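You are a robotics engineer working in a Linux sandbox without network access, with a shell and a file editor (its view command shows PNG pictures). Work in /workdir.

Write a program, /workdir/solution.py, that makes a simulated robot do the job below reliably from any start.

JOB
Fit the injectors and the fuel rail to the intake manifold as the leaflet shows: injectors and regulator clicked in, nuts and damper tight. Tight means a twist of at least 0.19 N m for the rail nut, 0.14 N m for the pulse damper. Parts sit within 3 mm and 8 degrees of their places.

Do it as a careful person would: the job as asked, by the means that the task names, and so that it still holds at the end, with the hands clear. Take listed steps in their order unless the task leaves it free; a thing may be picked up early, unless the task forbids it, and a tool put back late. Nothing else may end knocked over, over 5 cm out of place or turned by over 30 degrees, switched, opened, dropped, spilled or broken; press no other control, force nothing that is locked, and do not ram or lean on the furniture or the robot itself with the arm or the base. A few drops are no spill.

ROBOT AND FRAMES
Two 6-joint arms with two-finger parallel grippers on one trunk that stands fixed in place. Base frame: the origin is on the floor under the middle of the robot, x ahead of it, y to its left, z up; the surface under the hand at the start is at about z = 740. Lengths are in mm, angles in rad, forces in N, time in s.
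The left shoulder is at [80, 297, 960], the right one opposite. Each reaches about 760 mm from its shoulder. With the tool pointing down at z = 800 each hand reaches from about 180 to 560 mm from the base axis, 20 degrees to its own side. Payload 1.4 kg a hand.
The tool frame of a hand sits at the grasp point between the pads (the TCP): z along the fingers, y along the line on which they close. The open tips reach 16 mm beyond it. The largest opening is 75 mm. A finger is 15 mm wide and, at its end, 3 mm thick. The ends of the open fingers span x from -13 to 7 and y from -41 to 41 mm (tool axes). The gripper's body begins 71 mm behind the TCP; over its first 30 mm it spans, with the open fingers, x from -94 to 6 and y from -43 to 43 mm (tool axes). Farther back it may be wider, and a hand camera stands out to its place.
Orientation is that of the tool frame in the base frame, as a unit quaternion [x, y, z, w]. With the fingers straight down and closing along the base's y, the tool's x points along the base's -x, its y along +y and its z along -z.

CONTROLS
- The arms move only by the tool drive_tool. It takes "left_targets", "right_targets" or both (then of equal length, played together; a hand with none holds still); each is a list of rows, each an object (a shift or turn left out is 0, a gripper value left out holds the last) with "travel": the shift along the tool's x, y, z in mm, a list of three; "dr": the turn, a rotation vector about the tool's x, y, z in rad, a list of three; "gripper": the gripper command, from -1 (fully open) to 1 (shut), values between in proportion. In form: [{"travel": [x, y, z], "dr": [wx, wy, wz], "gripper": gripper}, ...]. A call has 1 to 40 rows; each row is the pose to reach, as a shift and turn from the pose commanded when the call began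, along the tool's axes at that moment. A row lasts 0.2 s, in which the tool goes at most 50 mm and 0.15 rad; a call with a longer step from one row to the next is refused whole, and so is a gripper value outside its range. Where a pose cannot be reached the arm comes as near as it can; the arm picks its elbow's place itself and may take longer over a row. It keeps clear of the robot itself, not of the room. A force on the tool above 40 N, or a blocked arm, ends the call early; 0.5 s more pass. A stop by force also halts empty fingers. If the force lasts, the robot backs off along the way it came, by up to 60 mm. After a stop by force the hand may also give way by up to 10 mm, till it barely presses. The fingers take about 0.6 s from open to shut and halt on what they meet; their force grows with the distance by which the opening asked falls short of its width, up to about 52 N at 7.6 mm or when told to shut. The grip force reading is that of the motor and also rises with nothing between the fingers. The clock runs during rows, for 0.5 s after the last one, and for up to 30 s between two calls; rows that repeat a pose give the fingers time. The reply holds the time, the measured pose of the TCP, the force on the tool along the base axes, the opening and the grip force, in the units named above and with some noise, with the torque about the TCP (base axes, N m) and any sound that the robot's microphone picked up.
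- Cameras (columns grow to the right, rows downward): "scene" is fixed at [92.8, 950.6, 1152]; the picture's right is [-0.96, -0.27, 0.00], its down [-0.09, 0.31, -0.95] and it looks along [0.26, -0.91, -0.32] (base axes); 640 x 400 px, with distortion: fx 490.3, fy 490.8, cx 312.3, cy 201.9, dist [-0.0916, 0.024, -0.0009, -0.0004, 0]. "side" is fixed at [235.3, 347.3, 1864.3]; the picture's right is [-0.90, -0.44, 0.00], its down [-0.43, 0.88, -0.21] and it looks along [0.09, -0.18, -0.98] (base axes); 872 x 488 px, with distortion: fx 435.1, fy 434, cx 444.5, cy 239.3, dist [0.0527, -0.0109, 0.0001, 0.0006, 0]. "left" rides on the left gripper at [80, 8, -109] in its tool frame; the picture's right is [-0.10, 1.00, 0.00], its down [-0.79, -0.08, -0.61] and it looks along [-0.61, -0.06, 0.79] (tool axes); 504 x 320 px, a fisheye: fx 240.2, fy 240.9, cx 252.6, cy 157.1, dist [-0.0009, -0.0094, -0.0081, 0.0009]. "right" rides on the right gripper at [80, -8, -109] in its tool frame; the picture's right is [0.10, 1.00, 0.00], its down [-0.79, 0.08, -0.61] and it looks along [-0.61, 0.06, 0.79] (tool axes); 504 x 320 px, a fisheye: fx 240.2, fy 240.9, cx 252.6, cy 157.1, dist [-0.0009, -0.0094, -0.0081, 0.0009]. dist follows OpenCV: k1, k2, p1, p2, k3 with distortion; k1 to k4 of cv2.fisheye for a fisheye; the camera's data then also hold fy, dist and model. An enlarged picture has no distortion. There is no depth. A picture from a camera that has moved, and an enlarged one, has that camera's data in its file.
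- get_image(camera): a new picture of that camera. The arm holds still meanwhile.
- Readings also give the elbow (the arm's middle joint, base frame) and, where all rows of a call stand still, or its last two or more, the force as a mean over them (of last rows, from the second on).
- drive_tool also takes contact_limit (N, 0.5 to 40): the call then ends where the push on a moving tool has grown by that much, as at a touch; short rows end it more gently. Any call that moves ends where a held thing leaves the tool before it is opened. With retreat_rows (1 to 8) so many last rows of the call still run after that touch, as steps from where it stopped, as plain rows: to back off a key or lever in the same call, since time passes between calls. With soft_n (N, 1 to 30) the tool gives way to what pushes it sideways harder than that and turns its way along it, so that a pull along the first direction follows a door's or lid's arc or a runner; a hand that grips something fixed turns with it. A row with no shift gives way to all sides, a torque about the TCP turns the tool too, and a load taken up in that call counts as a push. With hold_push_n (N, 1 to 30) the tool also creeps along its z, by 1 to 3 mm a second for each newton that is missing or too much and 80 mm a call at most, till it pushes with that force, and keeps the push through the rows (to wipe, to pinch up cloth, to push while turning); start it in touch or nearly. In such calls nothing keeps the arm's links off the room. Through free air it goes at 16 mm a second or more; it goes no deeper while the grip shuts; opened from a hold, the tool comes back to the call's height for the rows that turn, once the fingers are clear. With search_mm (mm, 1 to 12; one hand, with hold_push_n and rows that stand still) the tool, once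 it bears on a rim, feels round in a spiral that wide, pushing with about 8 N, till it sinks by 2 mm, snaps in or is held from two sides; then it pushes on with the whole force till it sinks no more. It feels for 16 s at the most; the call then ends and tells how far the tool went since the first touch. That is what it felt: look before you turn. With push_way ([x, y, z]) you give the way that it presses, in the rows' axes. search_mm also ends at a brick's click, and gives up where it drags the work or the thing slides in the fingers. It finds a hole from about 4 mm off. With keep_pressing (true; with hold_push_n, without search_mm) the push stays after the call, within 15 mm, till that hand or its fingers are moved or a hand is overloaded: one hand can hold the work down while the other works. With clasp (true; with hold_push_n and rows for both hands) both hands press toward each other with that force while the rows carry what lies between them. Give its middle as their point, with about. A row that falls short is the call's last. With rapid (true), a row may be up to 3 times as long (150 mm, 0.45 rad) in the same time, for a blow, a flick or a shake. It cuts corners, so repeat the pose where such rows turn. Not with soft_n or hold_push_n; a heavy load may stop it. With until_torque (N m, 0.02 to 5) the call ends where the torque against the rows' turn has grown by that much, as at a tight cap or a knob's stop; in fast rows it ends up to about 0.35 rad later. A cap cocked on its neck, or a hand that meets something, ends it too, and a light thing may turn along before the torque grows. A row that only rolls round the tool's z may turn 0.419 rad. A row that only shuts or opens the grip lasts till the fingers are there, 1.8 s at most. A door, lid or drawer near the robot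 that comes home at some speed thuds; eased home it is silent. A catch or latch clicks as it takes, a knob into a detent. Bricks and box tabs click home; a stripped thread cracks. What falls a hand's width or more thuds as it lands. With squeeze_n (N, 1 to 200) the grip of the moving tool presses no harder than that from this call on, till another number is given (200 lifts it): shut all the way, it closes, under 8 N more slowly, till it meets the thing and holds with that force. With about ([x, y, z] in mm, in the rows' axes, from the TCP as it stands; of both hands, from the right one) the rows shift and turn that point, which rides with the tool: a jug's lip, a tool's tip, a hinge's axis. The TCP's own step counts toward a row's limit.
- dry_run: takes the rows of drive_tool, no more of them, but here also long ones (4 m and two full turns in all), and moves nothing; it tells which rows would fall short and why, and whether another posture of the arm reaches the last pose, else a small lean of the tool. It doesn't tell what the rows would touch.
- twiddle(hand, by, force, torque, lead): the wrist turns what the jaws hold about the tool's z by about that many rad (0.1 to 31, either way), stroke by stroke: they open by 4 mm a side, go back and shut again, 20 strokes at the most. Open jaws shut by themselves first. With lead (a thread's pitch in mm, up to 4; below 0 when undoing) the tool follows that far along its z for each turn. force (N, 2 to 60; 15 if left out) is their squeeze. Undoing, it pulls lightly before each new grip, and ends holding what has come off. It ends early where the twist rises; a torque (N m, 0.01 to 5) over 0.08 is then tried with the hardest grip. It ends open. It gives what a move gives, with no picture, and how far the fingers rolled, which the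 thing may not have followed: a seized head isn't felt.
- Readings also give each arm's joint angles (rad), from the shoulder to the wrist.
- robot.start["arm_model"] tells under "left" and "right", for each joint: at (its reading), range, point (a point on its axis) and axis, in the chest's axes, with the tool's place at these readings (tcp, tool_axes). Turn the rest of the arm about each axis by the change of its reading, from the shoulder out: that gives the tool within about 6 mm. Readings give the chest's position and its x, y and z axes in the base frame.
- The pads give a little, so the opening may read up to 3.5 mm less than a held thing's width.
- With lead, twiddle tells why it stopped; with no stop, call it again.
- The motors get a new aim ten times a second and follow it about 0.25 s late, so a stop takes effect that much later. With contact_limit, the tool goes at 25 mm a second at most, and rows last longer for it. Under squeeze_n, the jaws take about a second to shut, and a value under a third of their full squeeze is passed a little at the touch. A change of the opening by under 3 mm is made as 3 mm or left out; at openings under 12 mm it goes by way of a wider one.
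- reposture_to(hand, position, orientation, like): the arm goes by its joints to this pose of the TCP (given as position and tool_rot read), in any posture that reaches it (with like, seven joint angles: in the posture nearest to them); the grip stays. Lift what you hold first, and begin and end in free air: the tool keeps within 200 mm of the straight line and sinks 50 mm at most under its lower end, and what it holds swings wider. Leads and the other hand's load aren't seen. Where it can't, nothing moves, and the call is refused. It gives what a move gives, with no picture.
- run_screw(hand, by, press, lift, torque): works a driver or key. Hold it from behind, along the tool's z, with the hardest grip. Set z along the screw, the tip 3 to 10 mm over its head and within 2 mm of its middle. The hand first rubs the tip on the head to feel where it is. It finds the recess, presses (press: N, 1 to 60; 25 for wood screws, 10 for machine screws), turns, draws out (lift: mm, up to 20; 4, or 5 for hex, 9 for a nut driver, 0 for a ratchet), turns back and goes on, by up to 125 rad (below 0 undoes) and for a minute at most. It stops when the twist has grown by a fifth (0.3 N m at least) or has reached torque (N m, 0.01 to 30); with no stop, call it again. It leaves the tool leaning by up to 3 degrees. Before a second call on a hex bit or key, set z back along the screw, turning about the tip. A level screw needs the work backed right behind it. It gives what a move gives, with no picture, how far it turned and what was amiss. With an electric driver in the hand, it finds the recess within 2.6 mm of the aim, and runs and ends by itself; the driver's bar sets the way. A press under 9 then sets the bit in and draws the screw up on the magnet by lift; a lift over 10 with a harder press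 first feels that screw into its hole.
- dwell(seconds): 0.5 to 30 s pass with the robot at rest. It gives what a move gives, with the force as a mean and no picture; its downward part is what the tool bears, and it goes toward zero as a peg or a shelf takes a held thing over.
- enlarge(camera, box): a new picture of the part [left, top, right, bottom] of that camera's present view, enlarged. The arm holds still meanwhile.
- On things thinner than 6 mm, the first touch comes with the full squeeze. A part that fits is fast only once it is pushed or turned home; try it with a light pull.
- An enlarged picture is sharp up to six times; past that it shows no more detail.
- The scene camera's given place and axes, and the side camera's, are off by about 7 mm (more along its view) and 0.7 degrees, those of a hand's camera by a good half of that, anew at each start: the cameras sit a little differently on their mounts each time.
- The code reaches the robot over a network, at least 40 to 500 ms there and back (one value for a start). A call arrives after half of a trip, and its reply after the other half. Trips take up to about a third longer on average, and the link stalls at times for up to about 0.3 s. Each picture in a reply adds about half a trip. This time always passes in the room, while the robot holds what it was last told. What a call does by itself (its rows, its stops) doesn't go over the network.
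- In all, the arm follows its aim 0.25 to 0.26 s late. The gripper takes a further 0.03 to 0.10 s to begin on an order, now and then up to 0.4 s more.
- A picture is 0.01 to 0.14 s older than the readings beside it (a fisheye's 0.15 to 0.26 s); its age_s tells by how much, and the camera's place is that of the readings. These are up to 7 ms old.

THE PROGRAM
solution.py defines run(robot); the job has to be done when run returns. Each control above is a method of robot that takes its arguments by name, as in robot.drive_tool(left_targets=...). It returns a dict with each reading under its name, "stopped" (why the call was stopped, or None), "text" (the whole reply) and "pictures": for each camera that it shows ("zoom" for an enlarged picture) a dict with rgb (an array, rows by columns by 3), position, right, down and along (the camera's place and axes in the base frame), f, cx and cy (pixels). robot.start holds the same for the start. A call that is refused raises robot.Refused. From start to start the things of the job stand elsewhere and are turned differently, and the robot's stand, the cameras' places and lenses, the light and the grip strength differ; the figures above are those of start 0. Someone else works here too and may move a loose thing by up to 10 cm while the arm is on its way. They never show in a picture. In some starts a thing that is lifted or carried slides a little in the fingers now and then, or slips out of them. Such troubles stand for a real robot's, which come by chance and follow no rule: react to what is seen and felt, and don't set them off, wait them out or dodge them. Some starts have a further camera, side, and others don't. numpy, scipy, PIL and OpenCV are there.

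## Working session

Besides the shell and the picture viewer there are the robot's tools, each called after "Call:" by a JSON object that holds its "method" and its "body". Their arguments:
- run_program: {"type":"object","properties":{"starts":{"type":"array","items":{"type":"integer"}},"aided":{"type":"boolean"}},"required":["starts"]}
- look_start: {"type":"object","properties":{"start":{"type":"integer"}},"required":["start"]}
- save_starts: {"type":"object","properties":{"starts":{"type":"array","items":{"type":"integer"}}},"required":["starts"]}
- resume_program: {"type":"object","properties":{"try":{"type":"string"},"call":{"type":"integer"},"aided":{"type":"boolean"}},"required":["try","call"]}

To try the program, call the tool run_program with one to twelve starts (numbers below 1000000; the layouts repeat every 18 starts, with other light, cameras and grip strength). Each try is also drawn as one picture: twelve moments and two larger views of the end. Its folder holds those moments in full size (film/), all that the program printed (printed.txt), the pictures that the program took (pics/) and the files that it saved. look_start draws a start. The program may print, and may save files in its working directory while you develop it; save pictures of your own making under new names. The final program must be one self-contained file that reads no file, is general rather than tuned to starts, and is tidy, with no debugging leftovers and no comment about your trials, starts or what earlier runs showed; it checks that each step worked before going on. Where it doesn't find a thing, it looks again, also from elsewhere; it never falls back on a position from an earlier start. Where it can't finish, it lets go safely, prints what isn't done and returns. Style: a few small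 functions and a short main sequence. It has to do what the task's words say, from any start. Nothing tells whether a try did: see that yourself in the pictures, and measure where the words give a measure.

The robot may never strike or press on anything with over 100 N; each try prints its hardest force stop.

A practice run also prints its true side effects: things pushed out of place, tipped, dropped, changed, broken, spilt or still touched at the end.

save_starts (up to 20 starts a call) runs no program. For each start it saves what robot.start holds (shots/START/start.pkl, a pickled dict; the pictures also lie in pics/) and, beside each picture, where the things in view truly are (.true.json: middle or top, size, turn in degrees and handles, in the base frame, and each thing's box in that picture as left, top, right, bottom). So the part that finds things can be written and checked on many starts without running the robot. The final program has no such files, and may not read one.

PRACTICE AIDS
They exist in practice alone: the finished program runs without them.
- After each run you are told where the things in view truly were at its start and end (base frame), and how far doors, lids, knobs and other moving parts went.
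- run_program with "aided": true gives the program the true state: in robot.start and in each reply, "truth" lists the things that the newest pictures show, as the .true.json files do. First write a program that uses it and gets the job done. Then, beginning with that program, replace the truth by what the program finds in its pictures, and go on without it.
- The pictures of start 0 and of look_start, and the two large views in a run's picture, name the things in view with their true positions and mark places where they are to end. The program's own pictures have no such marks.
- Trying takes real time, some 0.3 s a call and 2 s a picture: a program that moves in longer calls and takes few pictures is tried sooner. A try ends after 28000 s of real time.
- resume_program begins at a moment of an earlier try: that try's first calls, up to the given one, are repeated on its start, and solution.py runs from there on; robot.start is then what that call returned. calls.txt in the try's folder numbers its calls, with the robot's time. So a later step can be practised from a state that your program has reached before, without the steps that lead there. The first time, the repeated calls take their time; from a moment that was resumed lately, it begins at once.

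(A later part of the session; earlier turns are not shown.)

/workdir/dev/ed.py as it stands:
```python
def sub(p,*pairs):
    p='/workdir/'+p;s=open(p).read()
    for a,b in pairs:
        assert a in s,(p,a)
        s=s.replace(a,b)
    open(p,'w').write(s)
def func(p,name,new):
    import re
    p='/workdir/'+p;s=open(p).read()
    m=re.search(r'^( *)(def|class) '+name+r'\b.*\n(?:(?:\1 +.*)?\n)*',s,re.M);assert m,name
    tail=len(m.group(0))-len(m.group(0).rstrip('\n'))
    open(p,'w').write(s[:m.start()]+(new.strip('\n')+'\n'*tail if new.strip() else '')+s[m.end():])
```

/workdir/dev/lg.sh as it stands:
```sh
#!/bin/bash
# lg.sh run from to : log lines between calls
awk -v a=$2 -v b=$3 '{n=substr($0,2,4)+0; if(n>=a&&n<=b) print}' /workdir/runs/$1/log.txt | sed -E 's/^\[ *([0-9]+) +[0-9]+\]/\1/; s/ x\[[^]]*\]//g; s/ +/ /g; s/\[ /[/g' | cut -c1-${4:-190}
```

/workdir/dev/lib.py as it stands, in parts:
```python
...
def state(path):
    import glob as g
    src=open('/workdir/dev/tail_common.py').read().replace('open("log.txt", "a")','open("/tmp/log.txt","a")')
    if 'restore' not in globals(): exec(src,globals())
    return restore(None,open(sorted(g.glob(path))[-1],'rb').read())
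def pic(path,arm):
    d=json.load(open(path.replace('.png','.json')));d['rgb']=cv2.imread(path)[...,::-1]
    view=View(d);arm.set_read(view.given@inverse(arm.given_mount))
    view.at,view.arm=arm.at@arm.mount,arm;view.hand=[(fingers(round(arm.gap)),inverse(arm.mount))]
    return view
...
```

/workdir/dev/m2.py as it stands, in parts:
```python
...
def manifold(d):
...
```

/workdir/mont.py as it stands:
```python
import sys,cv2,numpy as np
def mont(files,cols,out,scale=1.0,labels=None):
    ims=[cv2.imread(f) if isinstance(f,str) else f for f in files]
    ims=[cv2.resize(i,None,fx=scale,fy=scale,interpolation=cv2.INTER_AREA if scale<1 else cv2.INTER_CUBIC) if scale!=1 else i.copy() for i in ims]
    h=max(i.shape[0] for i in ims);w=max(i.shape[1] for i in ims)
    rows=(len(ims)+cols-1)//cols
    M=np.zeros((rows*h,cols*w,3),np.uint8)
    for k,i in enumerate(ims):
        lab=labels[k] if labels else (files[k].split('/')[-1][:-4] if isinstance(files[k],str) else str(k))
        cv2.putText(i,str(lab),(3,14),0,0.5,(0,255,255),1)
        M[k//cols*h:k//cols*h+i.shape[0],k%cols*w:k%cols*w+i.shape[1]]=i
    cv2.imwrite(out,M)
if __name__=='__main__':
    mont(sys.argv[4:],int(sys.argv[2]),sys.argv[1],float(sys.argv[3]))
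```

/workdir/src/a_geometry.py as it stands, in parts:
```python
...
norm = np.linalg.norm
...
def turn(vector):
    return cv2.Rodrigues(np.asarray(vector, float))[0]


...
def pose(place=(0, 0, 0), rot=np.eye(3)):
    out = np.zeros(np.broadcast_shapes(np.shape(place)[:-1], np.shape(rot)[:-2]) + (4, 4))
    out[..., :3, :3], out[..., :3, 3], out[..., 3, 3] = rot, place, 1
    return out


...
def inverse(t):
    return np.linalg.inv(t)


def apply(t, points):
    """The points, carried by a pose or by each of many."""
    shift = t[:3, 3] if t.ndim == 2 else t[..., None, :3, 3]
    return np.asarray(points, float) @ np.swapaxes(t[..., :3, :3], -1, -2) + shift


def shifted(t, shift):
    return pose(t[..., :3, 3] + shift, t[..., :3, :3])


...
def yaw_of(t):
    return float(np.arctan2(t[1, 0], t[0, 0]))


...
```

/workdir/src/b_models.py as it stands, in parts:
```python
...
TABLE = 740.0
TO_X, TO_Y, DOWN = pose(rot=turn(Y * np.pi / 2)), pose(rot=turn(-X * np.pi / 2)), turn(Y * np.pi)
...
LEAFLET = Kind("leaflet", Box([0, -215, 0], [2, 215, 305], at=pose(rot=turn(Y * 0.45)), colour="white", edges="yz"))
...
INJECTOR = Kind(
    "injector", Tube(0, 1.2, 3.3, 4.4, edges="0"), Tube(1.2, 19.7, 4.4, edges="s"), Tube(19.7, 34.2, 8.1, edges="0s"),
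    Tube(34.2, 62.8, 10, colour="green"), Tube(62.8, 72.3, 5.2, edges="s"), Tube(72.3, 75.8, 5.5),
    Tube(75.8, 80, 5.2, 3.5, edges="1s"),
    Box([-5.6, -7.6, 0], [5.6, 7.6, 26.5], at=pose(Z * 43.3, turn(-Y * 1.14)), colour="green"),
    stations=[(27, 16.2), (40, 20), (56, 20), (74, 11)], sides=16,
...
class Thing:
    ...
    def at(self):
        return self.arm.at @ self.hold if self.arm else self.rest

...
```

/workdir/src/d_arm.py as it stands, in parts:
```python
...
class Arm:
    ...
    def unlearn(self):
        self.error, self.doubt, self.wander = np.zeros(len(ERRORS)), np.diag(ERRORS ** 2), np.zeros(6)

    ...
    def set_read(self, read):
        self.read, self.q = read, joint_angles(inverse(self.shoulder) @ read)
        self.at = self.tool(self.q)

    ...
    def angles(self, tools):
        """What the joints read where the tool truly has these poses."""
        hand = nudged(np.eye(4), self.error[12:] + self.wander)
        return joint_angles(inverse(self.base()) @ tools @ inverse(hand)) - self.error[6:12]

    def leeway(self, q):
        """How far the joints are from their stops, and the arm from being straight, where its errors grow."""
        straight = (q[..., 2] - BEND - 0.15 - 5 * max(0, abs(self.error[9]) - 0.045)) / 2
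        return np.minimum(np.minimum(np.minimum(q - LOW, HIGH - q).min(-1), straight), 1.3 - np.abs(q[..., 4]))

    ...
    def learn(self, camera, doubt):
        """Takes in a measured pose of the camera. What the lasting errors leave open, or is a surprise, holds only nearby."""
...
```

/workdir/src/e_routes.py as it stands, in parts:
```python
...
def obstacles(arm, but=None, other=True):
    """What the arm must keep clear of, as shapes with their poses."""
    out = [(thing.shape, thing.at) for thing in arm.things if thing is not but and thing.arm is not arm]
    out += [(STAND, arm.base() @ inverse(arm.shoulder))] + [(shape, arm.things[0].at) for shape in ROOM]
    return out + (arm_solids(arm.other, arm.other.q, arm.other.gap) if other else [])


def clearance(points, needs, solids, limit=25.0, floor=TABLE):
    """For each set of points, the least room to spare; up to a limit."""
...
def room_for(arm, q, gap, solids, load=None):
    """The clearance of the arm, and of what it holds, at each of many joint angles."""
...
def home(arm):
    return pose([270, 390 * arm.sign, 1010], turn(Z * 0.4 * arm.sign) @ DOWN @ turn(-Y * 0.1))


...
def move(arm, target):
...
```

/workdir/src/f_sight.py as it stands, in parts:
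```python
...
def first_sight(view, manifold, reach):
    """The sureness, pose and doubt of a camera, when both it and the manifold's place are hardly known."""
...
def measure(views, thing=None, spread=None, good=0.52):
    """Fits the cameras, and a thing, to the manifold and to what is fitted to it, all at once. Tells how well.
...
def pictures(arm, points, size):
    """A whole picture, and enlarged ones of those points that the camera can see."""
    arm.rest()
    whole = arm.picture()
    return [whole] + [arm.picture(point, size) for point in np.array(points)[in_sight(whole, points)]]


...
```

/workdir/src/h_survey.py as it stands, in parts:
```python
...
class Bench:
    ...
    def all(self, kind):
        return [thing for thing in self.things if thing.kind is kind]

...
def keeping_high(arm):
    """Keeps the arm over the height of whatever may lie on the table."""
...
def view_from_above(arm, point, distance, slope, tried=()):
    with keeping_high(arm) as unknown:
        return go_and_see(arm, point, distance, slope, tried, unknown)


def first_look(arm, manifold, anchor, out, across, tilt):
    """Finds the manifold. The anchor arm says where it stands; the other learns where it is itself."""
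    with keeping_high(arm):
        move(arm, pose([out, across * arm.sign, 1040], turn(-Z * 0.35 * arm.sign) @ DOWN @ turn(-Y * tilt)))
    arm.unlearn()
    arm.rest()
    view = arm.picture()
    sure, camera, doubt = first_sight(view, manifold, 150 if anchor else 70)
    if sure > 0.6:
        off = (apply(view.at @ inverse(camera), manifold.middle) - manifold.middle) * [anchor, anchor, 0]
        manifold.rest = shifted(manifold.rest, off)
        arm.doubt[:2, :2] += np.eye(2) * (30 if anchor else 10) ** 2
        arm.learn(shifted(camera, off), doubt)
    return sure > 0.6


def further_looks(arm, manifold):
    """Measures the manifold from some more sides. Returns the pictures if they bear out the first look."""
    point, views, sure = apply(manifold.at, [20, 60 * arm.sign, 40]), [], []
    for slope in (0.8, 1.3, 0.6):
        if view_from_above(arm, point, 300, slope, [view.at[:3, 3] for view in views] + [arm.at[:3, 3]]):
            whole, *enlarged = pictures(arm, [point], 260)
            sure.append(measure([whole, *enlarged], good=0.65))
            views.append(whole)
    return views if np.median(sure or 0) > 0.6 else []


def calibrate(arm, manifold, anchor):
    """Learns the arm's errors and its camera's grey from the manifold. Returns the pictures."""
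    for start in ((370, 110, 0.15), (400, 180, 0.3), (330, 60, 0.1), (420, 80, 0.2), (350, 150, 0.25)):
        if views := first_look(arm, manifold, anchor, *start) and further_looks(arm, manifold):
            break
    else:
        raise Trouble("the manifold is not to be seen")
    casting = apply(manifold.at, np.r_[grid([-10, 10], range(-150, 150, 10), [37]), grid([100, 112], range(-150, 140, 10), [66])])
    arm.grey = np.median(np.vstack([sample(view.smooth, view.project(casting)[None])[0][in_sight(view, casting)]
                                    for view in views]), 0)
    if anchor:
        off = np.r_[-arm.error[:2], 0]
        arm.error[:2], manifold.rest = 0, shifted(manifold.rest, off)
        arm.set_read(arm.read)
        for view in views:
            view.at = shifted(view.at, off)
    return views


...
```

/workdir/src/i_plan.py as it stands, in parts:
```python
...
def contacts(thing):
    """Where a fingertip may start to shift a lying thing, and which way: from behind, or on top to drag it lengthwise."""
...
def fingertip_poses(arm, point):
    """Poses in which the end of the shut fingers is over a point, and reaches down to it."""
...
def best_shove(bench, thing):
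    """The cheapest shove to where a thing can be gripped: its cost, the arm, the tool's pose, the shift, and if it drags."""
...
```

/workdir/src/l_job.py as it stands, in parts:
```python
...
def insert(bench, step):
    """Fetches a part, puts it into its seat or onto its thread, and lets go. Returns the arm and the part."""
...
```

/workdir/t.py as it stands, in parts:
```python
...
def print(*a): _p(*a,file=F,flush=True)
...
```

```bash
cd /workdir && dev/lg.sh 049_start69 636 740 200 | cut -c1-200; python3 mont.py /tmp/m.png 4 0.6 $(ls runs/049_start69/ov/0{653,667,675,719}_m[13].jpg)
```

```text
636 hold right 0.64 [-0.4 -0.4 1.2 -1. 0.9 0.4] gap 10.1
644 measure 0.59 0.8s r[-0.8 -0.8 -0.2] l[-0.4 0.9 -0.2] hold[-1. -1.4 0.4 -0.8 0.5 -0.2] [-2.5 41.5 65.5] z[0.01 0.01 1. ]
653 measure 0.60 0.8s r[-0.5 0.8 0.2] l[-0. -0.1 -0.2] hold[0.3 0. -0.1 -0.1 -0.1 0. ] [0.4 44.1 58.6] z[-0. 0.01 1. ]
655 push4 r F [-2.1 -1.1 5.2] gap 10.1 load [2.6 47.8 52.6] z[-0.02 -0.01 1. ]
667 measure 0.58 0.9s r[-0.1 0.6 0.1] l[0.8 -0.7 -0.4] hold[-2.9 -3.1 0. -2.7 2.4 0.1] [-3.4 41.3 65.2] z[0.05 0.05 1. ]
675 measure 0.57 0.7s r[0. 0.3 -0.3] l[0.4 0.6 0.7] hold[-0.8 -0.5 0.4 0.1 0.2 -0.2] [-1.2 43.1 59.9] z[0. -0.01 1. ]
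678 push4 r F [-0.5 -1.5 6.1] gap 10.1 load [1.7 47.1 52.3] z[-0.02 -0.02 1. ]
689 measure 0.57 0.8s r[0.2 -0.9 -0.1] l[1.2 1. -1.1] hold[-3. -3.2 -0. -2.3 2.3 -1. ] [-2.9 39.8 64. ] z[0.04 0.04 1. ]
700 measure 0.58 0.7s r[-0.7 0.9 0.2] l[0. 0. -0.2] hold[-0.3 -0.1 -0.3 -0.4 0.4 0.7] [1.2 44.5 61.8] z[0. 0. 1.]
711 measure 0.58 0.7s r[1.6 -1.4 0.3] l[-0.3 0. -0.5] hold[-0.1 0.2 0.1 0.3 0.1 0.4] [2. 43.1 57.5] z[0. -0. 1.]
719 measure 0.57 0.8s r[-0.2 0.4 -0.8] l[-0.2 -0. 0. ] hold[0.2 -0.1 0.3 0.4 -0.4 -0.8] [0.6 43. 57.1] z[-0.01 -0.01 1. ]
721 push4 r F [-0.7 -1.2 6.1] gap 10.1 load [0.7 44.8 36.5] z[-0.02 -0.02 1. ]
722 press6 r F [-2. -1.5 6.1] gap 10.1 load [1.7 44.4 36.7] z[-0.02 -0.02 1. ]
723 push3 r F [-1.4 -0.1 5.7] gap 10.1 load [1.8 44.1 36.6] z[-0.02 -0.02 1. ]
724 !! drive_tool None {} ['heard: snap']
724 press23 r F [-4. -1.5 1.3] gap 10.1 load [1.5 44. 36. ] z[-0.03 -0.02 1. ]
735 measure 0.64 1.3s r[-0.7 1.1 0.6] l[0.6 -0.3 0.6] [0. 43.3 36.3] z[-0. 0.01 1. ]
735 seated True true [466.0, -6.0, 816.0] -90.0 0
735 FITTED injector 1178s cpu 126s mem 327M
737 grip left injector h27 t1.80 [-83.8 317.5 10. ] z[-0.71 0.71 -0. ]
```

View /tmp/m.png

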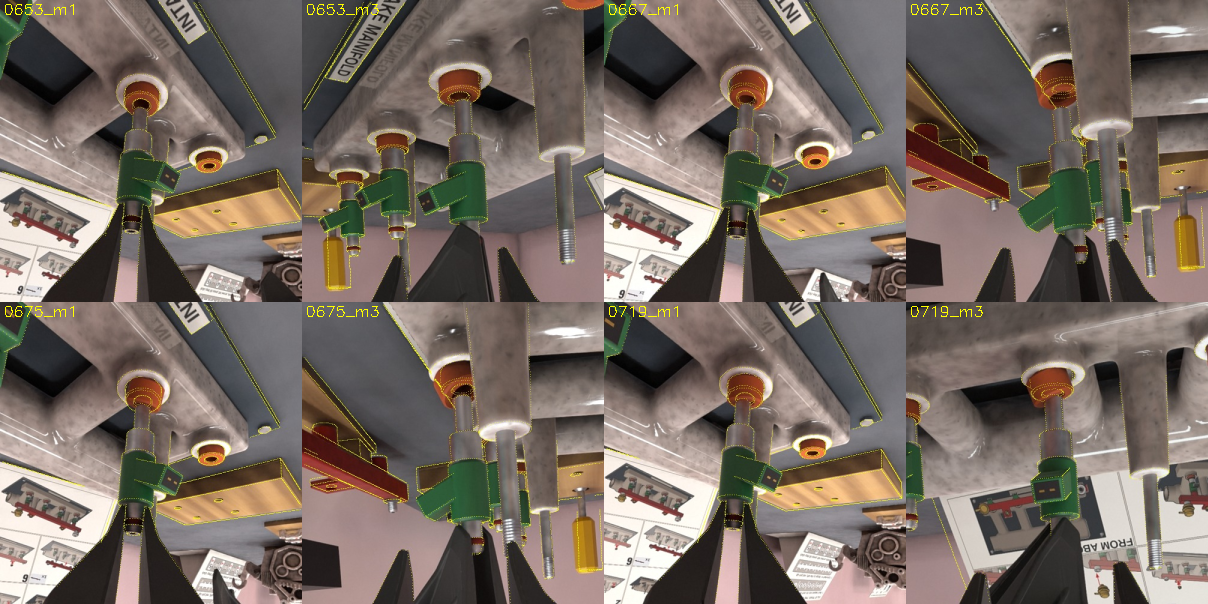

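```bash
cd /workdir && cat > /tmp/e1.py <<'E'
import sys;sys.path.insert(0,'dev')
from ed import *
func('src/h_survey.py','first_look','''
def recall(views):
    """Sets an arm's readings back to those at which it took some pictures."""
    arm = views[0].arm
    arm.wander = np.zeros(6)
    arm.set_read(views[0].given @ inverse(arm.given_mount))
    for view in views:
        view.at = arm.at @ arm.mount
    return views


def learn_anew(manifold, anchor, seed, looks):
    """Learns an arm's errors from the manifold: from a seed look, then from all. Tells whether they agree.

    The anchor arm says where the manifold stands; the other one learns where it is itself.
    """
    arm, view = seed[0].arm, seed[0]
    arm.unlearn()
    _, camera, doubt = first_sight(recall(seed)[0], manifold, 150 if anchor else 70)
    off = (apply(view.at @ inverse(camera), manifold.middle) - manifold.middle) * [anchor, anchor, 0]
    manifold.rest = shifted(manifold.rest, off)
    arm.doubt[:2, :2] += np.eye(2) * (30 if anchor else 10) ** 2
    arm.learn(shifted(camera, off), 9 * doubt)
    return all(measure(recall(views), good=0.65) > 0.5 and norm(arm.wander[:3]) < 6 for views in looks)
''')
func('src/h_survey.py','further_looks','''
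def look_round(arm, manifold, anchor, out, across, tilt):
    """Finds the manifold and looks at it from some more sides. Returns the whole pictures if all of them agree."""
    with keeping_high(arm):
        move(arm, pose([out, across * arm.sign, 1040], turn(-Z * 0.35 * arm.sign) @ DOWN @ turn(-Y * tilt)))
    looks = [pictures(arm, [manifold.middle], 400)]
    if not learn_anew(manifold, anchor, looks[0], looks):
        return []
    point = apply(manifold.at, [20, 60 * arm.sign, 40])
    for slope in (0.8, 1.3, 0.6):
        if view_from_above(arm, point, 300, slope, [views[0].at[:3, 3] for views in looks]):
            looks.append(pictures(arm, [point], 260))
    agree = len(looks) > 2 and any(learn_anew(manifold, anchor, seed, looks) for seed in looks)
    return [views[0] for views in looks] if agree else []
''')
sub('src/h_survey.py',('if views := first_look(arm, manifold, anchor, *start) and further_looks(arm, manifold):','if views := look_round(arm, manifold, anchor, *start):'))
E
cp -r src /tmp/src_049; python3 /tmp/e1.py; ls runs/049_start67/pics | head -40 | tr '\n' ' '; dev/lg.sh 049_start67 0 100 | head -20; cat /tmp/t2.py
```

```text
000_left.json 000_left.png 000_right.json 000_right.png 000_scene.json 000_scene.png 000_side.json 000_side.png 004_zoom.json 004_zoom.png 008_zoom.json 008_zoom.png 013_zoom.json 013_zoom.png 016_zoom.json 016_zoom.png 020_left.json 020_left.png 024_left.json 024_left.png 025_zoom.json 025_zoom.png 029_left.json 029_left.png 030_zoom.json 030_zoom.png 033_left.json 033_left.png 034_zoom.json 034_zoom.png 038_left.json 038_left.png 042_left.json 042_left.png 045_left.json 045_left.png 049_left.json 049_left.png 052_left.json 052_left.png 21 measure 0.41 2.0s l[3.2 -1.2 -6.6] 
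25 measure 0.67 0.5s l[8.4 -12.5 17.5] 
29 measure 0.63 0.9s l[7. -15.2 10.1] 
52 measure 0.74 0.8s r[-2.4 -1.9 1.3] 
56 measure 0.75 0.5s r[-3. -1.3 -3.3] 
60 measure 0.74 0.7s r[-0.3 1.6 0.6] 
76 large seal board 0.65 [-4.6 -342.1 -1.5] z[-0.01 0.05 1. ]
76 large fittings board 0.45 [10.7 321.2 -8. ] z[-0. 0.01 1. ]
76 large rail 0.72 [-154.4 -19.6 12.5] z[0.01 0. 1. ]
76 large rail rest 0.45 [-190.1 -18.9 -3.4] z[-0.09 0. 1. ]
76 large leaflet 0.74 [291.8 75. -5.6] z[0.03 0.01 1. ]
79 inspect nut driver [616. 205. 832.] 0.09 [93. 287.3 22.1] z[-0. -0.01 1. ]
82 inspect nut driver [479. 292. 831.] 0.18 [-73.6 371.7 19.6] z[0.01 -0.07 1. ]
86 inspect nut driver [648. -463. 809.] 0.60 [141.3 -369.5 -4.8] z[-0.01 0.01 1. ]
90 inspect spacer [473. 295. 779.] 0.14 [-47. 376.4 30.3] z[-1. 0.01 -0.01]
91 inspect spacer [472. 245. 779.] 0.14 [-63.5 331. 32.5] z[-0.45 -0.89 0. ]
94 inspect spacer [621. 200. 780.] 0.13 [80. 291.7 33.1] z[-0.02 -1. 0. ]
97 inspect spacer [622. 250. 779.] 0.03 [80.9 327.4 22.6] z[0. 0. 1.]
100 inspect spacer [707. 216. 757.] 0.17 [155.5 305.1 8.9] z[0.91 -0.42 -0.01]
import sys;sys.path.insert(0,'dev')
from lib import *
import time
for run in sys.argv[1:]:
    sts=sorted(glob.glob(run+'/st/*_seal.pkl'))
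    if not sts: continue
    b=state(sts[-1]);out=[]
    for arm in b.arms:
        fs=sorted((f for f in glob.glob(f'{run}/pics/*_{arm.side}.png')),key=lambda f:int(os.path.basename(f).split('_')[0]))[1:5]
        arm.wander[:]=0;err=arm.error.copy();arm.gap=75
        for f in fs:
            arm.error=err;good=pic(f,arm).at
            arm.error=err*0;v=pic(f,arm);r=first_sight(v,b.manifold,70);d=difference(good,r[1])
            out.append(f'{r[0]:.2f}/{norm(d[:3]):.0f}')
    print(run,*out,flush=True)
```

```bash
cd /workdir && cat > /tmp/t6.py <<'E'
import sys;sys.path.insert(0,'dev')
from lib import *
import time
_m=measure
LOGS=[]
def measure(views,*a,**k):
    r=_m(views,*a,**k);LOGS.append(f'{r:.2f}/{norm(views[0].arm.wander[:3]):.1f}');return r
for run in sys.argv[1:]:
    sts=sorted(glob.glob(run+'/st/*.pkl'))
    b=state(sts[-1]);true=b.manifold.rest;errs=[a.error.copy() for a in b.arms];del b.things[1:];b.manifold.rest=pose([480,-10,TABLE])
    allp=sorted(glob.glob(f'{run}/pics/*.png'),key=lambda f:int(os.path.basename(f).split('_')[0]))
    for a in b.arms: a.unlearn();a.load=None;a.gap=75;a.set_read(home(a))
    for k,arm in enumerate(b.arms):
        idx=[i for i,f in enumerate(allp) if f.endswith(f'_{arm.side}.png')][1:5]
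        looks=[[pic(allp[i],arm)]+([pic(allp[i+1],arm)] if 'zoom' in allp[i+1] and j else []) for j,i in enumerate(idx)]
        t=time.time();LOGS.clear()
        r0=learn_anew(b.manifold,k==0,looks[0],looks[:1]);LOGS.append('|')
        for s,seed in enumerate(looks):
            r=learn_anew(b.manifold,k==0,seed,looks);LOGS.append('|')
            if r: break
        if k==0:
            off=np.r_[-arm.error[:2],0];arm.error[:2]=0;b.manifold.rest=shifted(b.manifold.rest,off)
        print(run[5:],arm.side[0],r0,s,r,*LOGS,(b.manifold.at-true)[:2,3].round(),f'{time.time()-t:.0f}s',flush=True)
        arm.set_read(home(arm))
E
(OMP_NUM_THREADS=1 python3 /tmp/t6.py runs/049_start{67,58,59,69} > /tmp/o1 2>&1 &  OMP_NUM_THREADS=1 python3 /tmp/t6.py runs/049_start{68,71,55,70} > /tmp/o2 2>&1; wait); cat /tmp/o1 /tmp/o2
```

```text
049_start67 l True 1 True | | | [-17.  27.] 16s
049_start67 r True 0 True | | [-17.  27.] 4s
049_start58 l True 0 True | | [1. 0.] 10s
049_start58 r True 0 True | | [1. 0.] 4s
049_start59 l True 0 True | | [ 0. -0.] 10s
049_start59 r True 0 True | | [ 0. -0.] 4s
049_start69 l True 0 True | | [ 0. -0.] 10s
049_start69 r True 0 True | | [ 0. -0.] 4s
049_start68 l True 0 True | | [0. 0.] 10s
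049_start68 r True 1 True | | | [0. 0.] 6s
049_start71 l True 0 True | | [ 0. -0.] 10s
049_start71 r True 0 True | | [ 0. -0.] 4s
049_start55 l True 0 True | | [ 0. -1.] 10s
049_start55 r True 0 True | | [ 0. -1.] 4s
049_start70 l True 0 True | | [1. 0.] 10s
049_start70 r True 0 True | | [1. 0.] 4s
```

```bash
cd /workdir && sed -i 's/^for run in sys.argv\[1:\]:/import lib;lib.measure=measure\nfor run in sys.argv[1:]:/' /tmp/t6.py && ls runs | tail -32 | tr '\n' ' '; (OMP_NUM_THREADS=1 python3 /tmp/t6.py runs/049_start{67,58,59,69} runs/04[5-7]_* > /tmp/o1 2>&1 &  OMP_NUM_THREADS=1 python3 /tmp/t6.py runs/049_start{68,71,55,70} runs/048_* > /tmp/o2 2>&1; wait); cat /tmp/o1 /tmp/o2 | cut -c1-200
```

```text
036_start9 037_start7 037_start9 038_start9 039_start9 040_start11 041_start9 042_start11 043_start20 043_start21 043_start22 043_start23 043_start26 043_start28 044_start20 045_start28 046_start20 047_start20 048_start38 048_start41 048_start48 048_start49 048_start50 048_start51 049_start55 049_start58 049_start59 049_start67 049_start68 049_start69 049_start70 049_start71 049_start67 l True 1 True 0.63/0.2 | 0.63/0.3 0.41/4.4 | 0.64/1.2 0.68/0.3 0.67/1.4 0.63/1.0 | [-17.  27.] 18s
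049_start67 r True 0 True 0.73/0.3 | 0.73/0.3 0.73/0.6 0.75/1.3 0.73/1.2 | [-17.  27.] 5s
049_start58 l True 0 True 0.69/0.1 | 0.69/0.1 0.74/0.8 0.73/1.0 0.74/0.6 | [1. 0.] 11s
049_start58 r True 0 True 0.74/0.1 | 0.74/0.1 0.76/0.7 0.77/0.8 0.76/0.6 | [1. 0.] 5s
049_start59 l True 0 True 0.72/0.1 | 0.72/0.1 0.69/0.4 0.71/1.5 0.72/1.6 | [ 0. -0.] 11s
049_start59 r True 0 True 0.71/0.1 | 0.71/0.1 0.69/1.0 0.70/1.1 0.74/1.4 | [ 0. -0.] 5s
049_start69 l True 0 True 0.72/0.1 | 0.72/0.1 0.75/0.4 0.72/0.9 0.75/0.4 | [ 0. -0.] 11s
049_start69 r True 0 True 0.70/0.0 | 0.70/0.0 0.72/0.6 0.76/1.5 0.72/0.5 | [ 0. -0.] 4s
Traceback (most recent call last):
  File "/tmp/t6.py", line 18, in <module>
    r0=learn_anew(b.manifold,k==0,looks[0],looks[:1]);LOGS.append('|')
                                  ~~~~~^^^
IndexError: list index out of range
049_start68 l True 0 True 0.72/0.0 | 0.72/0.0 0.76/1.4 0.75/2.2 0.72/1.3 | [0. 0.] 11s
049_start68 r True 1 True 0.66/0.6 | 0.66/0.6 0.45/9.4 | 0.70/0.8 0.75/0.5 0.74/1.4 0.69/0.5 | [0. 0.] 7s
049_start71 l True 0 True 0.68/0.0 | 0.68/0.0 0.73/1.5 0.68/1.6 0.70/1.2 | [ 0. -0.] 11s
049_start71 r True 0 True 0.64/0.1 | 0.64/0.1 0.68/0.4 0.68/1.2 0.71/1.5 | [ 0. -0.] 5s
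049_start55 l True 0 True 0.64/0.2 | 0.64/0.2 0.71/1.0 0.69/1.6 0.71/0.7 | [ 0. -1.] 11s
049_start55 r True 0 True 0.70/0.2 | 0.70/0.2 0.74/0.9 0.75/1.2 0.75/1.3 | [ 0. -1.] 5s
049_start70 l True 0 True 0.74/0.1 | 0.74/0.1 0.77/0.6 0.76/0.7 0.76/0.8 | [1. 0.] 11s
049_start70 r True 0 True 0.73/0.1 | 0.73/0.1 0.78/1.3 0.74/1.0 0.75/1.1 | [1. 0.] 5s
048_start38 l True 0 True 0.70/0.1 | 0.70/0.2 0.73/0.8 0.73/0.2 0.73/0.5 | [1. 0.] 10s
048_start38 r True 0 True 0.72/0.3 | 0.72/0.3 0.77/1.7 0.73/3.2 0.77/1.6 | [1. 0.] 5s
048_start41 l True 0 True 0.71/0.1 | 0.71/0.0 0.70/0.5 0.73/1.5 0.65/1.3 | [-0. -0.] 11s
048_start41 r True 0 True 0.73/0.1 | 0.73/0.1 0.73/1.0 0.58/5.9 0.78/3.5 | [-0. -0.] 5s
048_start48 l True 0 True 0.70/0.1 | 0.70/0.1 0.69/0.8 0.69/1.1 0.70/0.3 | [0. 0.] 10s
048_start48 r True 0 True 0.67/0.1 | 0.67/0.1 0.70/1.7 0.67/0.6 0.63/1.2 | [0. 0.] 5s
048_start49 l True 0 True 0.67/0.3 | 0.67/0.3 0.70/0.9 0.70/1.2 0.70/0.5 | [ 1. -1.] 11s
048_start49 r True 0 True 0.71/0.3 | 0.71/0.3 0.72/0.9 0.73/1.4 0.72/2.1 | [ 1. -1.] 5s
048_start50 l True 0 True 0.70/0.2 | 0.70/0.2 0.73/0.9 0.73/2.1 0.72/1.4 | [ 0. -0.] 11s
048_start50 r True 0 True 0.70/0.4 | 0.70/0.4 0.75/0.7 0.74/1.3 0.75/0.4 | [ 0. -0.] 5s
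048_start51 l True 0 True 0.69/0.1 | 0.69/0.1 0.72/0.7 0.69/1.1 0.73/0.6 | [ 0. -0.] 11s
048_start51 r True 0 True 0.67/0.0 | 0.67/0.0 0.68/0.5 0.71/1.1 0.68/0.6 | [ 0. -0.] 4s
```

```bash
cd /workdir && cat > /tmp/e2.py <<'E'
import sys;sys.path.insert(0,'dev')
from ed import *
sub('src/h_survey.py',
('''    """Learns an arm's errors from the manifold: from a seed look, then from all. Tells whether they agree.
''','''    """Learns an arm's errors from the manifold: from a seed look, then from all. Tells how many disagree.
'''),
('''    return all(measure(recall(views), good=0.65) > 0.5 and norm(arm.wander[:3]) < 6 for views in looks)''',
 '''    return sum(measure(recall(views), good=0.65) < 0.5 or norm(arm.wander[:3]) > 6 for views in looks)'''),
('''    if not learn_anew(manifold, anchor, looks[0], looks):''','''    if learn_anew(manifold, anchor, looks[0], looks):'''),
('''any(learn_anew(manifold, anchor, seed, looks) for seed in looks)''','''any(learn_anew(manifold, anchor, seed, looks) <= odd for odd in (0, 1) for seed in looks)'''),
('Returns the whole pictures if all of them agree','Returns the whole pictures if they agree'))
E
python3 /tmp/e2.py; cat > /tmp/t7.py <<'E'
import sys;sys.path.insert(0,'dev')
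from lib import *
import lib,time
b=state('runs/049_start70/st/0894_trouble.pkl')
M=inverse(b.manifold.at)
print(b.manifold.at[:3,3],yaw_of(b.manifold.at))
for t in b.things: print(t.kind.name,t.fitted,(M@t.at)[:3,3].round(),(M@t.at)[:3,2].round(2),(M@t.at)[:3,0].round(2))
for a in b.arms: print(a.side,(a.error*np.r_[1,1,1,[57.3]*9,1,1,1,[57.3]*3]).round(1),len(a.mishaps))
E
OMP_NUM_THREADS=1 python3 /tmp/t7.py; ls runs/049_start70/*.png runs/049_start70/film | head -30; dev/lg.sh 049_start70 880 960 | grep -v inspect | head
```

```text
[537.06  96.76 740.  ] 0.0
manifold False [0. 0. 0.] [0. 0. 1.] [1. 0. 0.]
seal board False [-48. 287.   0.] [-0. -0.  1.] [1.   0.05 0.  ]
fittings board False [ -56. -297.    1.] [0.01 0.   1.  ] [ 0.99 -0.15 -0.01]
rail False [-149.    1.   11.] [ 0.01 -0.    1.  ] [ 1.    0.07 -0.01]
leaflet False [231. 101.   0.] [0.06 0.   1.  ] [ 1.   -0.   -0.06]
rail rest False [-149.    1.    0.] [0. 0. 1.] [1.   0.07 0.  ]
nut driver False [  15. -346.   26.] [-0.  0.  1.] [-0.99  0.12 -0.  ]
spacer False [-123. -238.   27.] [0.02 0.01 1.  ] [-1.    0.02  0.02]
spacer False [-130. -288.   27.] [0.02 0.01 1.  ] [-1.    0.01  0.02]
nut False [ -65. -247.   26.] [ 0. -0.  1.] [-0.99  0.14  0.  ]
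nut False [ -71. -296.   26.] [-0.01 -0.    1.  ] [-0.62 -0.79 -0.01]
damper False [-108. -335.   27.] [0.01 0.01 1.  ] [-1.   -0.    0.01]
regulator False [  31. -423.   23.] [-0.97 -0.1  -0.24] [ 0.1  -0.99 -0.01]
seal True [-0. 43. 43.] [0.01 0.   1.  ] [-0.5   0.87  0.  ]
seal True [  0. -43.  42.] [-0.    0.01  1.  ] [ 0.97 -0.26  0.01]
seal True [ -1. 132.  43.] [-0.    0.01  1.  ] [ 0.87 -0.5   0.01]
seal True [  -0. -133.   43.] [0.   0.01 1.  ] [-0.97 -0.26  0.  ]
injector True [  0. 132.  36.] [0. 0. 1.] [1.   0.01 0.  ]
injector True [  0. -44.  36.] [0. 0. 1.] [1.   0.01 0.  ]
injector True [   0. -132.   36.] [0. 0. 1.] [1.   0.01 0.  ]
injector False [146. 144.  11.] [ 0.51 -0.86 -0.01] [-0.86 -0.51  0.08]
left [-2.3 -4.3  5.1  0.4  0.2  0.4  0.2  0.1 -0.1 -3.2  0.3 -0.4  0.2 -0.7  1.3  0.6 -0.2  0. ] 0
right [-0.5 -5.7  0.2 -0.2 -0.6 -0.1 -0.   0.5  0.2 -2.9 -0.1  0.9 -2.8  1.  -0.2 -0.3 -0.1 -0. ] 0
runs/049_start70/film.png

runs/049_start70/film:
00_0s.png
01_77s.png
02_145s.png
03_303s.png
04_468s.png
05_796s.png
06_983s.png
07_1357s.png
08_1678s.png
09_2292s.png
10_2678s.png
11_3086s.png
880 push4 r F [-4.9 -3.5 7. ] gap 18.5 load [-0.2 -44.3 35.9] z[-0.01 -0. 1. ]
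881 press6 r F [-3.3 -1.5 5.7] gap 18.5 load [-0.2 -44.4 36. ] z[-0.01 -0. 1. ]
882 push3 r F [-3.6 -0.9 5.9] gap 18.5 load [-0.2 -44.4 35.9] z[-0.01 -0. 1. ]
883 !! drive_tool None {} ['heard: snap']
883 press23 r F [-7.7 -5.7 2.5] gap 18.5 load [-0.1 -44.2 34.8] z[-0.01 -0. 1. ]
894 measure 0.63 1.1s r[2.2 -2. 0.5] l[-0.8 1.1 0.6] [-0.8 -44. 36.6] z[0.01 -0. 1. ]
894 seated True true [516.0, 56.0, 816.0] -90.0 0
894 FITTED injector 1270s cpu 151s mem 326M
894 SHOVE [710.09 211.02 750.35] inf None None
894 TROUBLE the injector is out of reach <shove <fetch <insert <fit_part <carry_out <work
```

Call:
{"method": "look_start", "body": {"start": 70}}

```text
time_s: 0.0
left_position: [312.0, 355.1, 1024.9]
left_tool_rot: [0.001, 1.0, 0.001, -0.003]
left_force: [-0.2, -0.3, -0.4]
left_moment: [-0.02, 0.0, 0.01]
left_finger_gap: 75.1
left_grip_force: 0.0
left_joint angles: [-0.183, 0.129, 0.0, 1.51, 1.508, 1.573, -0.185]
left_elbow: [113.1, 309.8, 1222.0]
right_position: [397.4, -301.1, 884.6]
right_tool_rot: [-0.001, 1.0, -0.002, -0.003]
right_force: [-0.1, 0.4, -0.2]
right_moment: [0.01, 0.0, 0.0]
right_finger_gap: 75.1
right_grip_force: 0.1
right_joint angles: [-0.002, 0.475, 0.0, 1.62, 1.054, 1.574, -0.002]
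right_elbow: [200.1, -299.8, 1194.9]
chest position: [0.1, 0.1, 960.1]
chest axes: [[1.0, 0.0, 0.0], [0.0, 1.0, 0.0], [0.0, 0.0, 1.0]]
pictures: runs/050_start70/pics/000_scene.png, runs/050_start70/pics/000_right.png, runs/050_start70/pics/000_left.png, runs/050_start70/pics/000_side.png
```

```bash
cd /workdir && python3 mont.py /tmp/m.png 2 1.0 runs/050_start70/pics/000_side.png runs/050_start70/pics/000_scene.png $(ls runs/049_start70/ov/*insp_injector_0.[5-7]*.jpg | tail -2)
```

```text
(no output)
```

View /tmp/m.png

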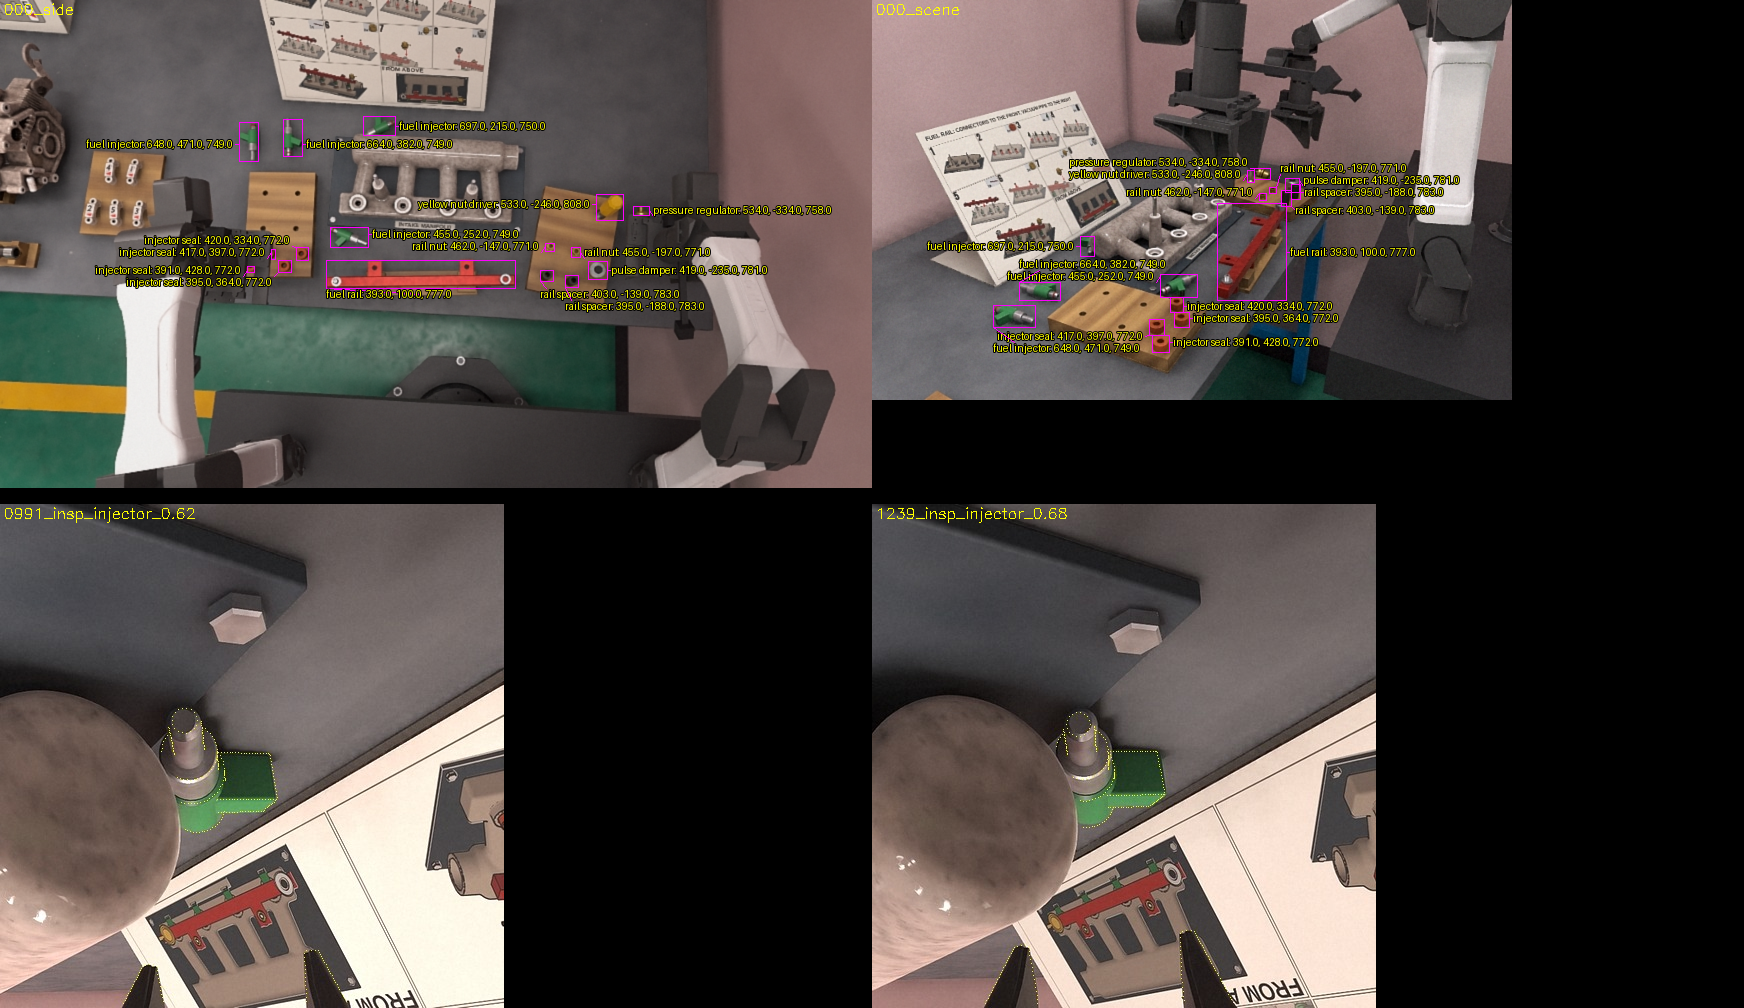

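```bash
cd /workdir && cat > /tmp/t7.py <<'E'
import sys;sys.path.insert(0,'dev')
from lib import *
import lib,time
def show(tag,b):
    t=[x for x in b.all(INJECTOR) if not x.fitted][0];t0=time.time()
    r=best_shove(b,t);print(tag,r[0],r[3],r[4],r[2] is not None and (r[2][:3,2],b.arms[0].angles(r[2])),f'{time.time()-t0:.0f}s',flush=True)
def st(): return state('runs/049_start70/st/0894_trouble.pkl')
k=sys.argv[1]
if k=='a':
    b=st();b.things[:]=[t for t in b.things if not (t.kind is INJECTOR and t.fitted)];show('no inj',b)
    b=st();b.arms[0].error[9]=0;show('no err',b)
else:
    b=st();b.things[:]=[t for t in b.things if t.kind is not LEAFLET];show('no leaflet',b)
    b=st();t=[x for x in b.all(INJECTOR) if not x.fitted][0];t.rest=shifted(t.rest,[-1,5,0]);show('moved',b)
E
(OMP_NUM_THREADS=1 python3 /tmp/t7.py a > /tmp/o1 2>&1 &  OMP_NUM_THREADS=1 python3 /tmp/t7.py b > /tmp/o2 2>&1; wait); cat /tmp/o1 /tmp/o2
```

```text
no inj inf None None False 16s
no err inf None None False 16s
no leaflet inf None None False 16s
moved inf None None False 16s
```

```bash
cd /workdir && cat > /tmp/t8.py <<'E'
import sys;sys.path.insert(0,'dev')
from lib import *
import lib,time
b=state('runs/049_start70/st/0894_trouble.pkl')
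thing=[x for x in b.all(INJECTOR) if not x.fitted][0];arm=b.arms[0]
M=inverse(b.manifold.at)
skin=apply(thing.at,thing.kind.skin)
print('skin clear',clearance(skin[None],0.0,obstacles(arm,thing,False),floor=-np.inf))
for (start,way,drags) in contacts(thing):
    hands=fingertip_poses(arm,start);q=arm.angles(hands);lee=arm.leeway(q)
    ok=lee>0.05
    r=room_for(arm,arm.angles(shifted(hands[ok],Z*3*drags)),0,obstacles(arm,None,False)) if ok.any() else np.array([-99])
    cl=[clearance(skin+(np.linspace(0,l,6)[1:,None]*way)[:,None],0.0,obstacles(arm,thing,False),floor=-np.inf).min().round(1) for l in (25,45,70,110)]
    i=r.argmax()
    print(apply(M,start).round(),way[:2],drags,ok.sum(),r.max().round(1),cl,(hands[ok][i][:3,2],q[ok][i]) if r.max()>-3 else '')
E
OMP_NUM_THREADS=1 python3 /tmp/t8.py | sed 's/np.float64//g; s/array//g'
```

```text
skin clear [2.16]
[134. 114.   7.] [1. 0.] False 791 -3.6 [(3.3), (-0.9), (-0.9), (-0.9)] 
[134. 114.  13.] [1. 0.] False 790 -3.9 [(3.3), (-0.9), (-0.9), (-0.9)] 
[147. 104.   7.] [0.92 0.38] False 690 -3.6 [(3.3), (-0.6), (-1.0), (-1.0)] 
[147. 104.  13.] [0.92 0.38] False 693 -3.9 [(3.3), (-0.6), (-1.0), (-1.0)] 
[150.  92.   7.] [0.71 0.71] False 668 -3.6 [(3.3), (3.8), (-1.0), (-1.0)] 
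[150.  92.  13.] [0.71 0.71] False 672 -3.9 [(3.3), (3.8), (-1.0), (-1.0)] 
[157.  75.   7.] [0.38 0.92] False 623 -3.6 [(2.4), (3.3), (3.4), (-0.7)] 
[157.  75.  13.] [0.38 0.92] False 624 -3.9 [(2.4), (3.3), (3.4), (-0.7)] 
[173.  65.   7.] [0. 1.] False 527 -3.6 [(2.2), (1.3), (1.1), (1.1)] 
[173.  65.  13.] [0. 1.] False 529 -3.9 [(2.2), (1.3), (1.1), (1.1)] 
[192.  68.   7.] [-0.38  0.92] False 413 -3.6 [(-1.4), (-2.1), (-2.4), (-2.4)] 
[192.  68.  13.] [-0.38  0.92] False 421 -3.9 [(-1.4), (-2.1), (-2.4), (-2.4)] 
[206.  82.   7.] [-0.71  0.71] False 359 -3.6 [(-2.1), (-5.2), (-8.2), (-8.6)] 
[206.  82.  13.] [-0.71  0.71] False 364 -3.9 [(-2.1), (-5.2), (-8.2), (-8.6)] 
[207. 100.   7.] [-0.92  0.38] False 368 -3.6 [(-3.3), (-11.1), (-12.9), (-13.0)] 
[207. 100.  13.] [-0.92  0.38] False 369 -3.9 [(-3.3), (-11.1), (-12.9), (-13.0)] 
[204. 114.   7.] [-1.  0.] False 395 -3.6 [(-6.4), (-12.3), (-13.1), (-12.8)] 
[204. 114.  13.] [-1.  0.] False 396 -3.9 [(-6.4), (-12.3), (-13.1), (-12.8)] 
[200. 125.   7.] [-0.92 -0.38] False 421 -3.6 [(-5.7), (-11.1), (-12.9), (-13.0)] 
[200. 125.  13.] [-0.92 -0.38] False 429 -3.9 [(-5.7), (-11.1), (-12.9), (-13.0)] 
[191. 132.   7.] [-0.71 -0.71] False 491 -3.6 [(-3.3), (-7.9), (-12.9), (-12.9)] 
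[191. 132.  13.] [-0.71 -0.71] False 493 4.3 [(-3.3), (-7.9), (-12.9), (-12.9)] (([ 0.67, -0.57, -0.47]), ([ 0.11,  1.57,  0.55,  0.17,  0.7 , -1.12]))
[184. 140.   7.] [-0.38 -0.92] False 527 -1.7 [(-1.4), (-3.0), (-6.8), (-11.3)] (([ 0.68, -0.57, -0.47]), ([ 0.13,  1.52,  0.68,  0.09,  0.71, -1.12]))
[184. 140.  13.] [-0.38 -0.92] False 528 4.3 [(-1.4), (-3.0), (-6.8), (-11.3)] (([ 0.68, -0.57, -0.47]), ([ 0.13,  1.5 ,  0.7 ,  0.1 ,  0.71, -1.12]))
[173. 154.   7.] [-0. -1.] False 589 6.2 [(2.2), (2.2), (2.2), (2.2)] (([ 0.64, -0.51, -0.57]), ([ 0.14,  1.46,  0.7 ,  0.27,  0.64, -1.04]))
[173. 154.  13.] [-0. -1.] False 589 6.3 [(2.2), (2.2), (2.2), (2.2)] (([ 0.64, -0.51, -0.57]), ([ 0.13,  1.44,  0.68,  0.3 ,  0.63, -0.85]))
[155. 158.   7.] [ 0.38 -0.92] False 686 5.7 [(2.4), (3.3), (3.4), (-0.9)] (([ 0.58, -0.46, -0.67]), ([ 0.1 ,  1.41,  0.62,  0.49,  0.55, -0.41]))
[155. 158.  13.] [ 0.38 -0.92] False 686 8.8 [(2.4), (3.3), (3.4), (-0.9)] (([ 0.58, -0.46, -0.67]), ([ 0.1 ,  1.4 ,  0.62,  0.5 ,  0.55, -0.41]))
[137. 150.   7.] [ 0.71 -0.71] False 792 -1.7 [(3.3), (3.8), (-0.9), (-1.0)] (([ 0.58, -0.47, -0.67]), ([ 0.09,  1.29,  0.87,  0.36,  0.55, -0.4 ]))
[137. 150.  13.] [ 0.71 -0.71] False 794 0.1 [(3.3), (3.8), (-0.9), (-1.0)] (([ 0.51, -0.42, -0.75]), ([ 0.06,  1.38,  0.58,  0.67,  0.46, -0.18]))
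[129. 133.   7.] [ 0.92 -0.38] False 826 -3.6 [(3.3), (-0.5), (-1.0), (-1.0)] 
[129. 133.  13.] [ 0.92 -0.38] False 826 -3.9 [(3.3), (-0.5), (-1.0), (-1.0)] 
[168. 108.  21.] [ 0.51 -0.86] True 591 -0.8 [(2.7), (3.3), (2.2), (-0.8)] (([ 0.46, -0.07, -0.89]), ([-0.08,  1.38,  0.55,  0.79,  0.04, -1.72]))
[168. 108.  21.] [-0.51  0.86] True 591 -0.8 [(-1.9), (-2.1), (-2.4), (-2.4)] (([ 0.46, -0.07, -0.89]), ([-0.08,  1.38,  0.55,  0.79,  0.04, -1.72]))
[170. 103.  21.] [ 0.51 -0.86] True 579 -1.0 [(2.7), (3.3), (2.2), (-0.8)] (([ 0.46,  0.07, -0.89]), ([-0.12,  1.37,  0.55,  0.81, -0.12, -1.83]))
[170. 103.  21.] [-0.51  0.86] True 579 -1.0 [(-1.9), (-2.1), (-2.4), (-2.4)] (([ 0.46,  0.07, -0.89]), ([-0.12,  1.37,  0.55,  0.81, -0.12, -1.83]))
[173.  99.  21.] [ 0.51 -0.86] True 560 -1.0 [(2.7), (3.3), (2.2), (-0.8)] (([ 0.51, -0.25, -0.83]), ([-0.19,  1.36,  0.56,  0.68,  0.15,  1.23]))
[173.  99.  21.] [-0.51  0.86] True 560 -1.0 [(-1.9), (-2.1), (-2.4), (-2.4)] (([ 0.51, -0.25, -0.83]), ([-0.19,  1.36,  0.56,  0.68,  0.15,  1.23]))
```

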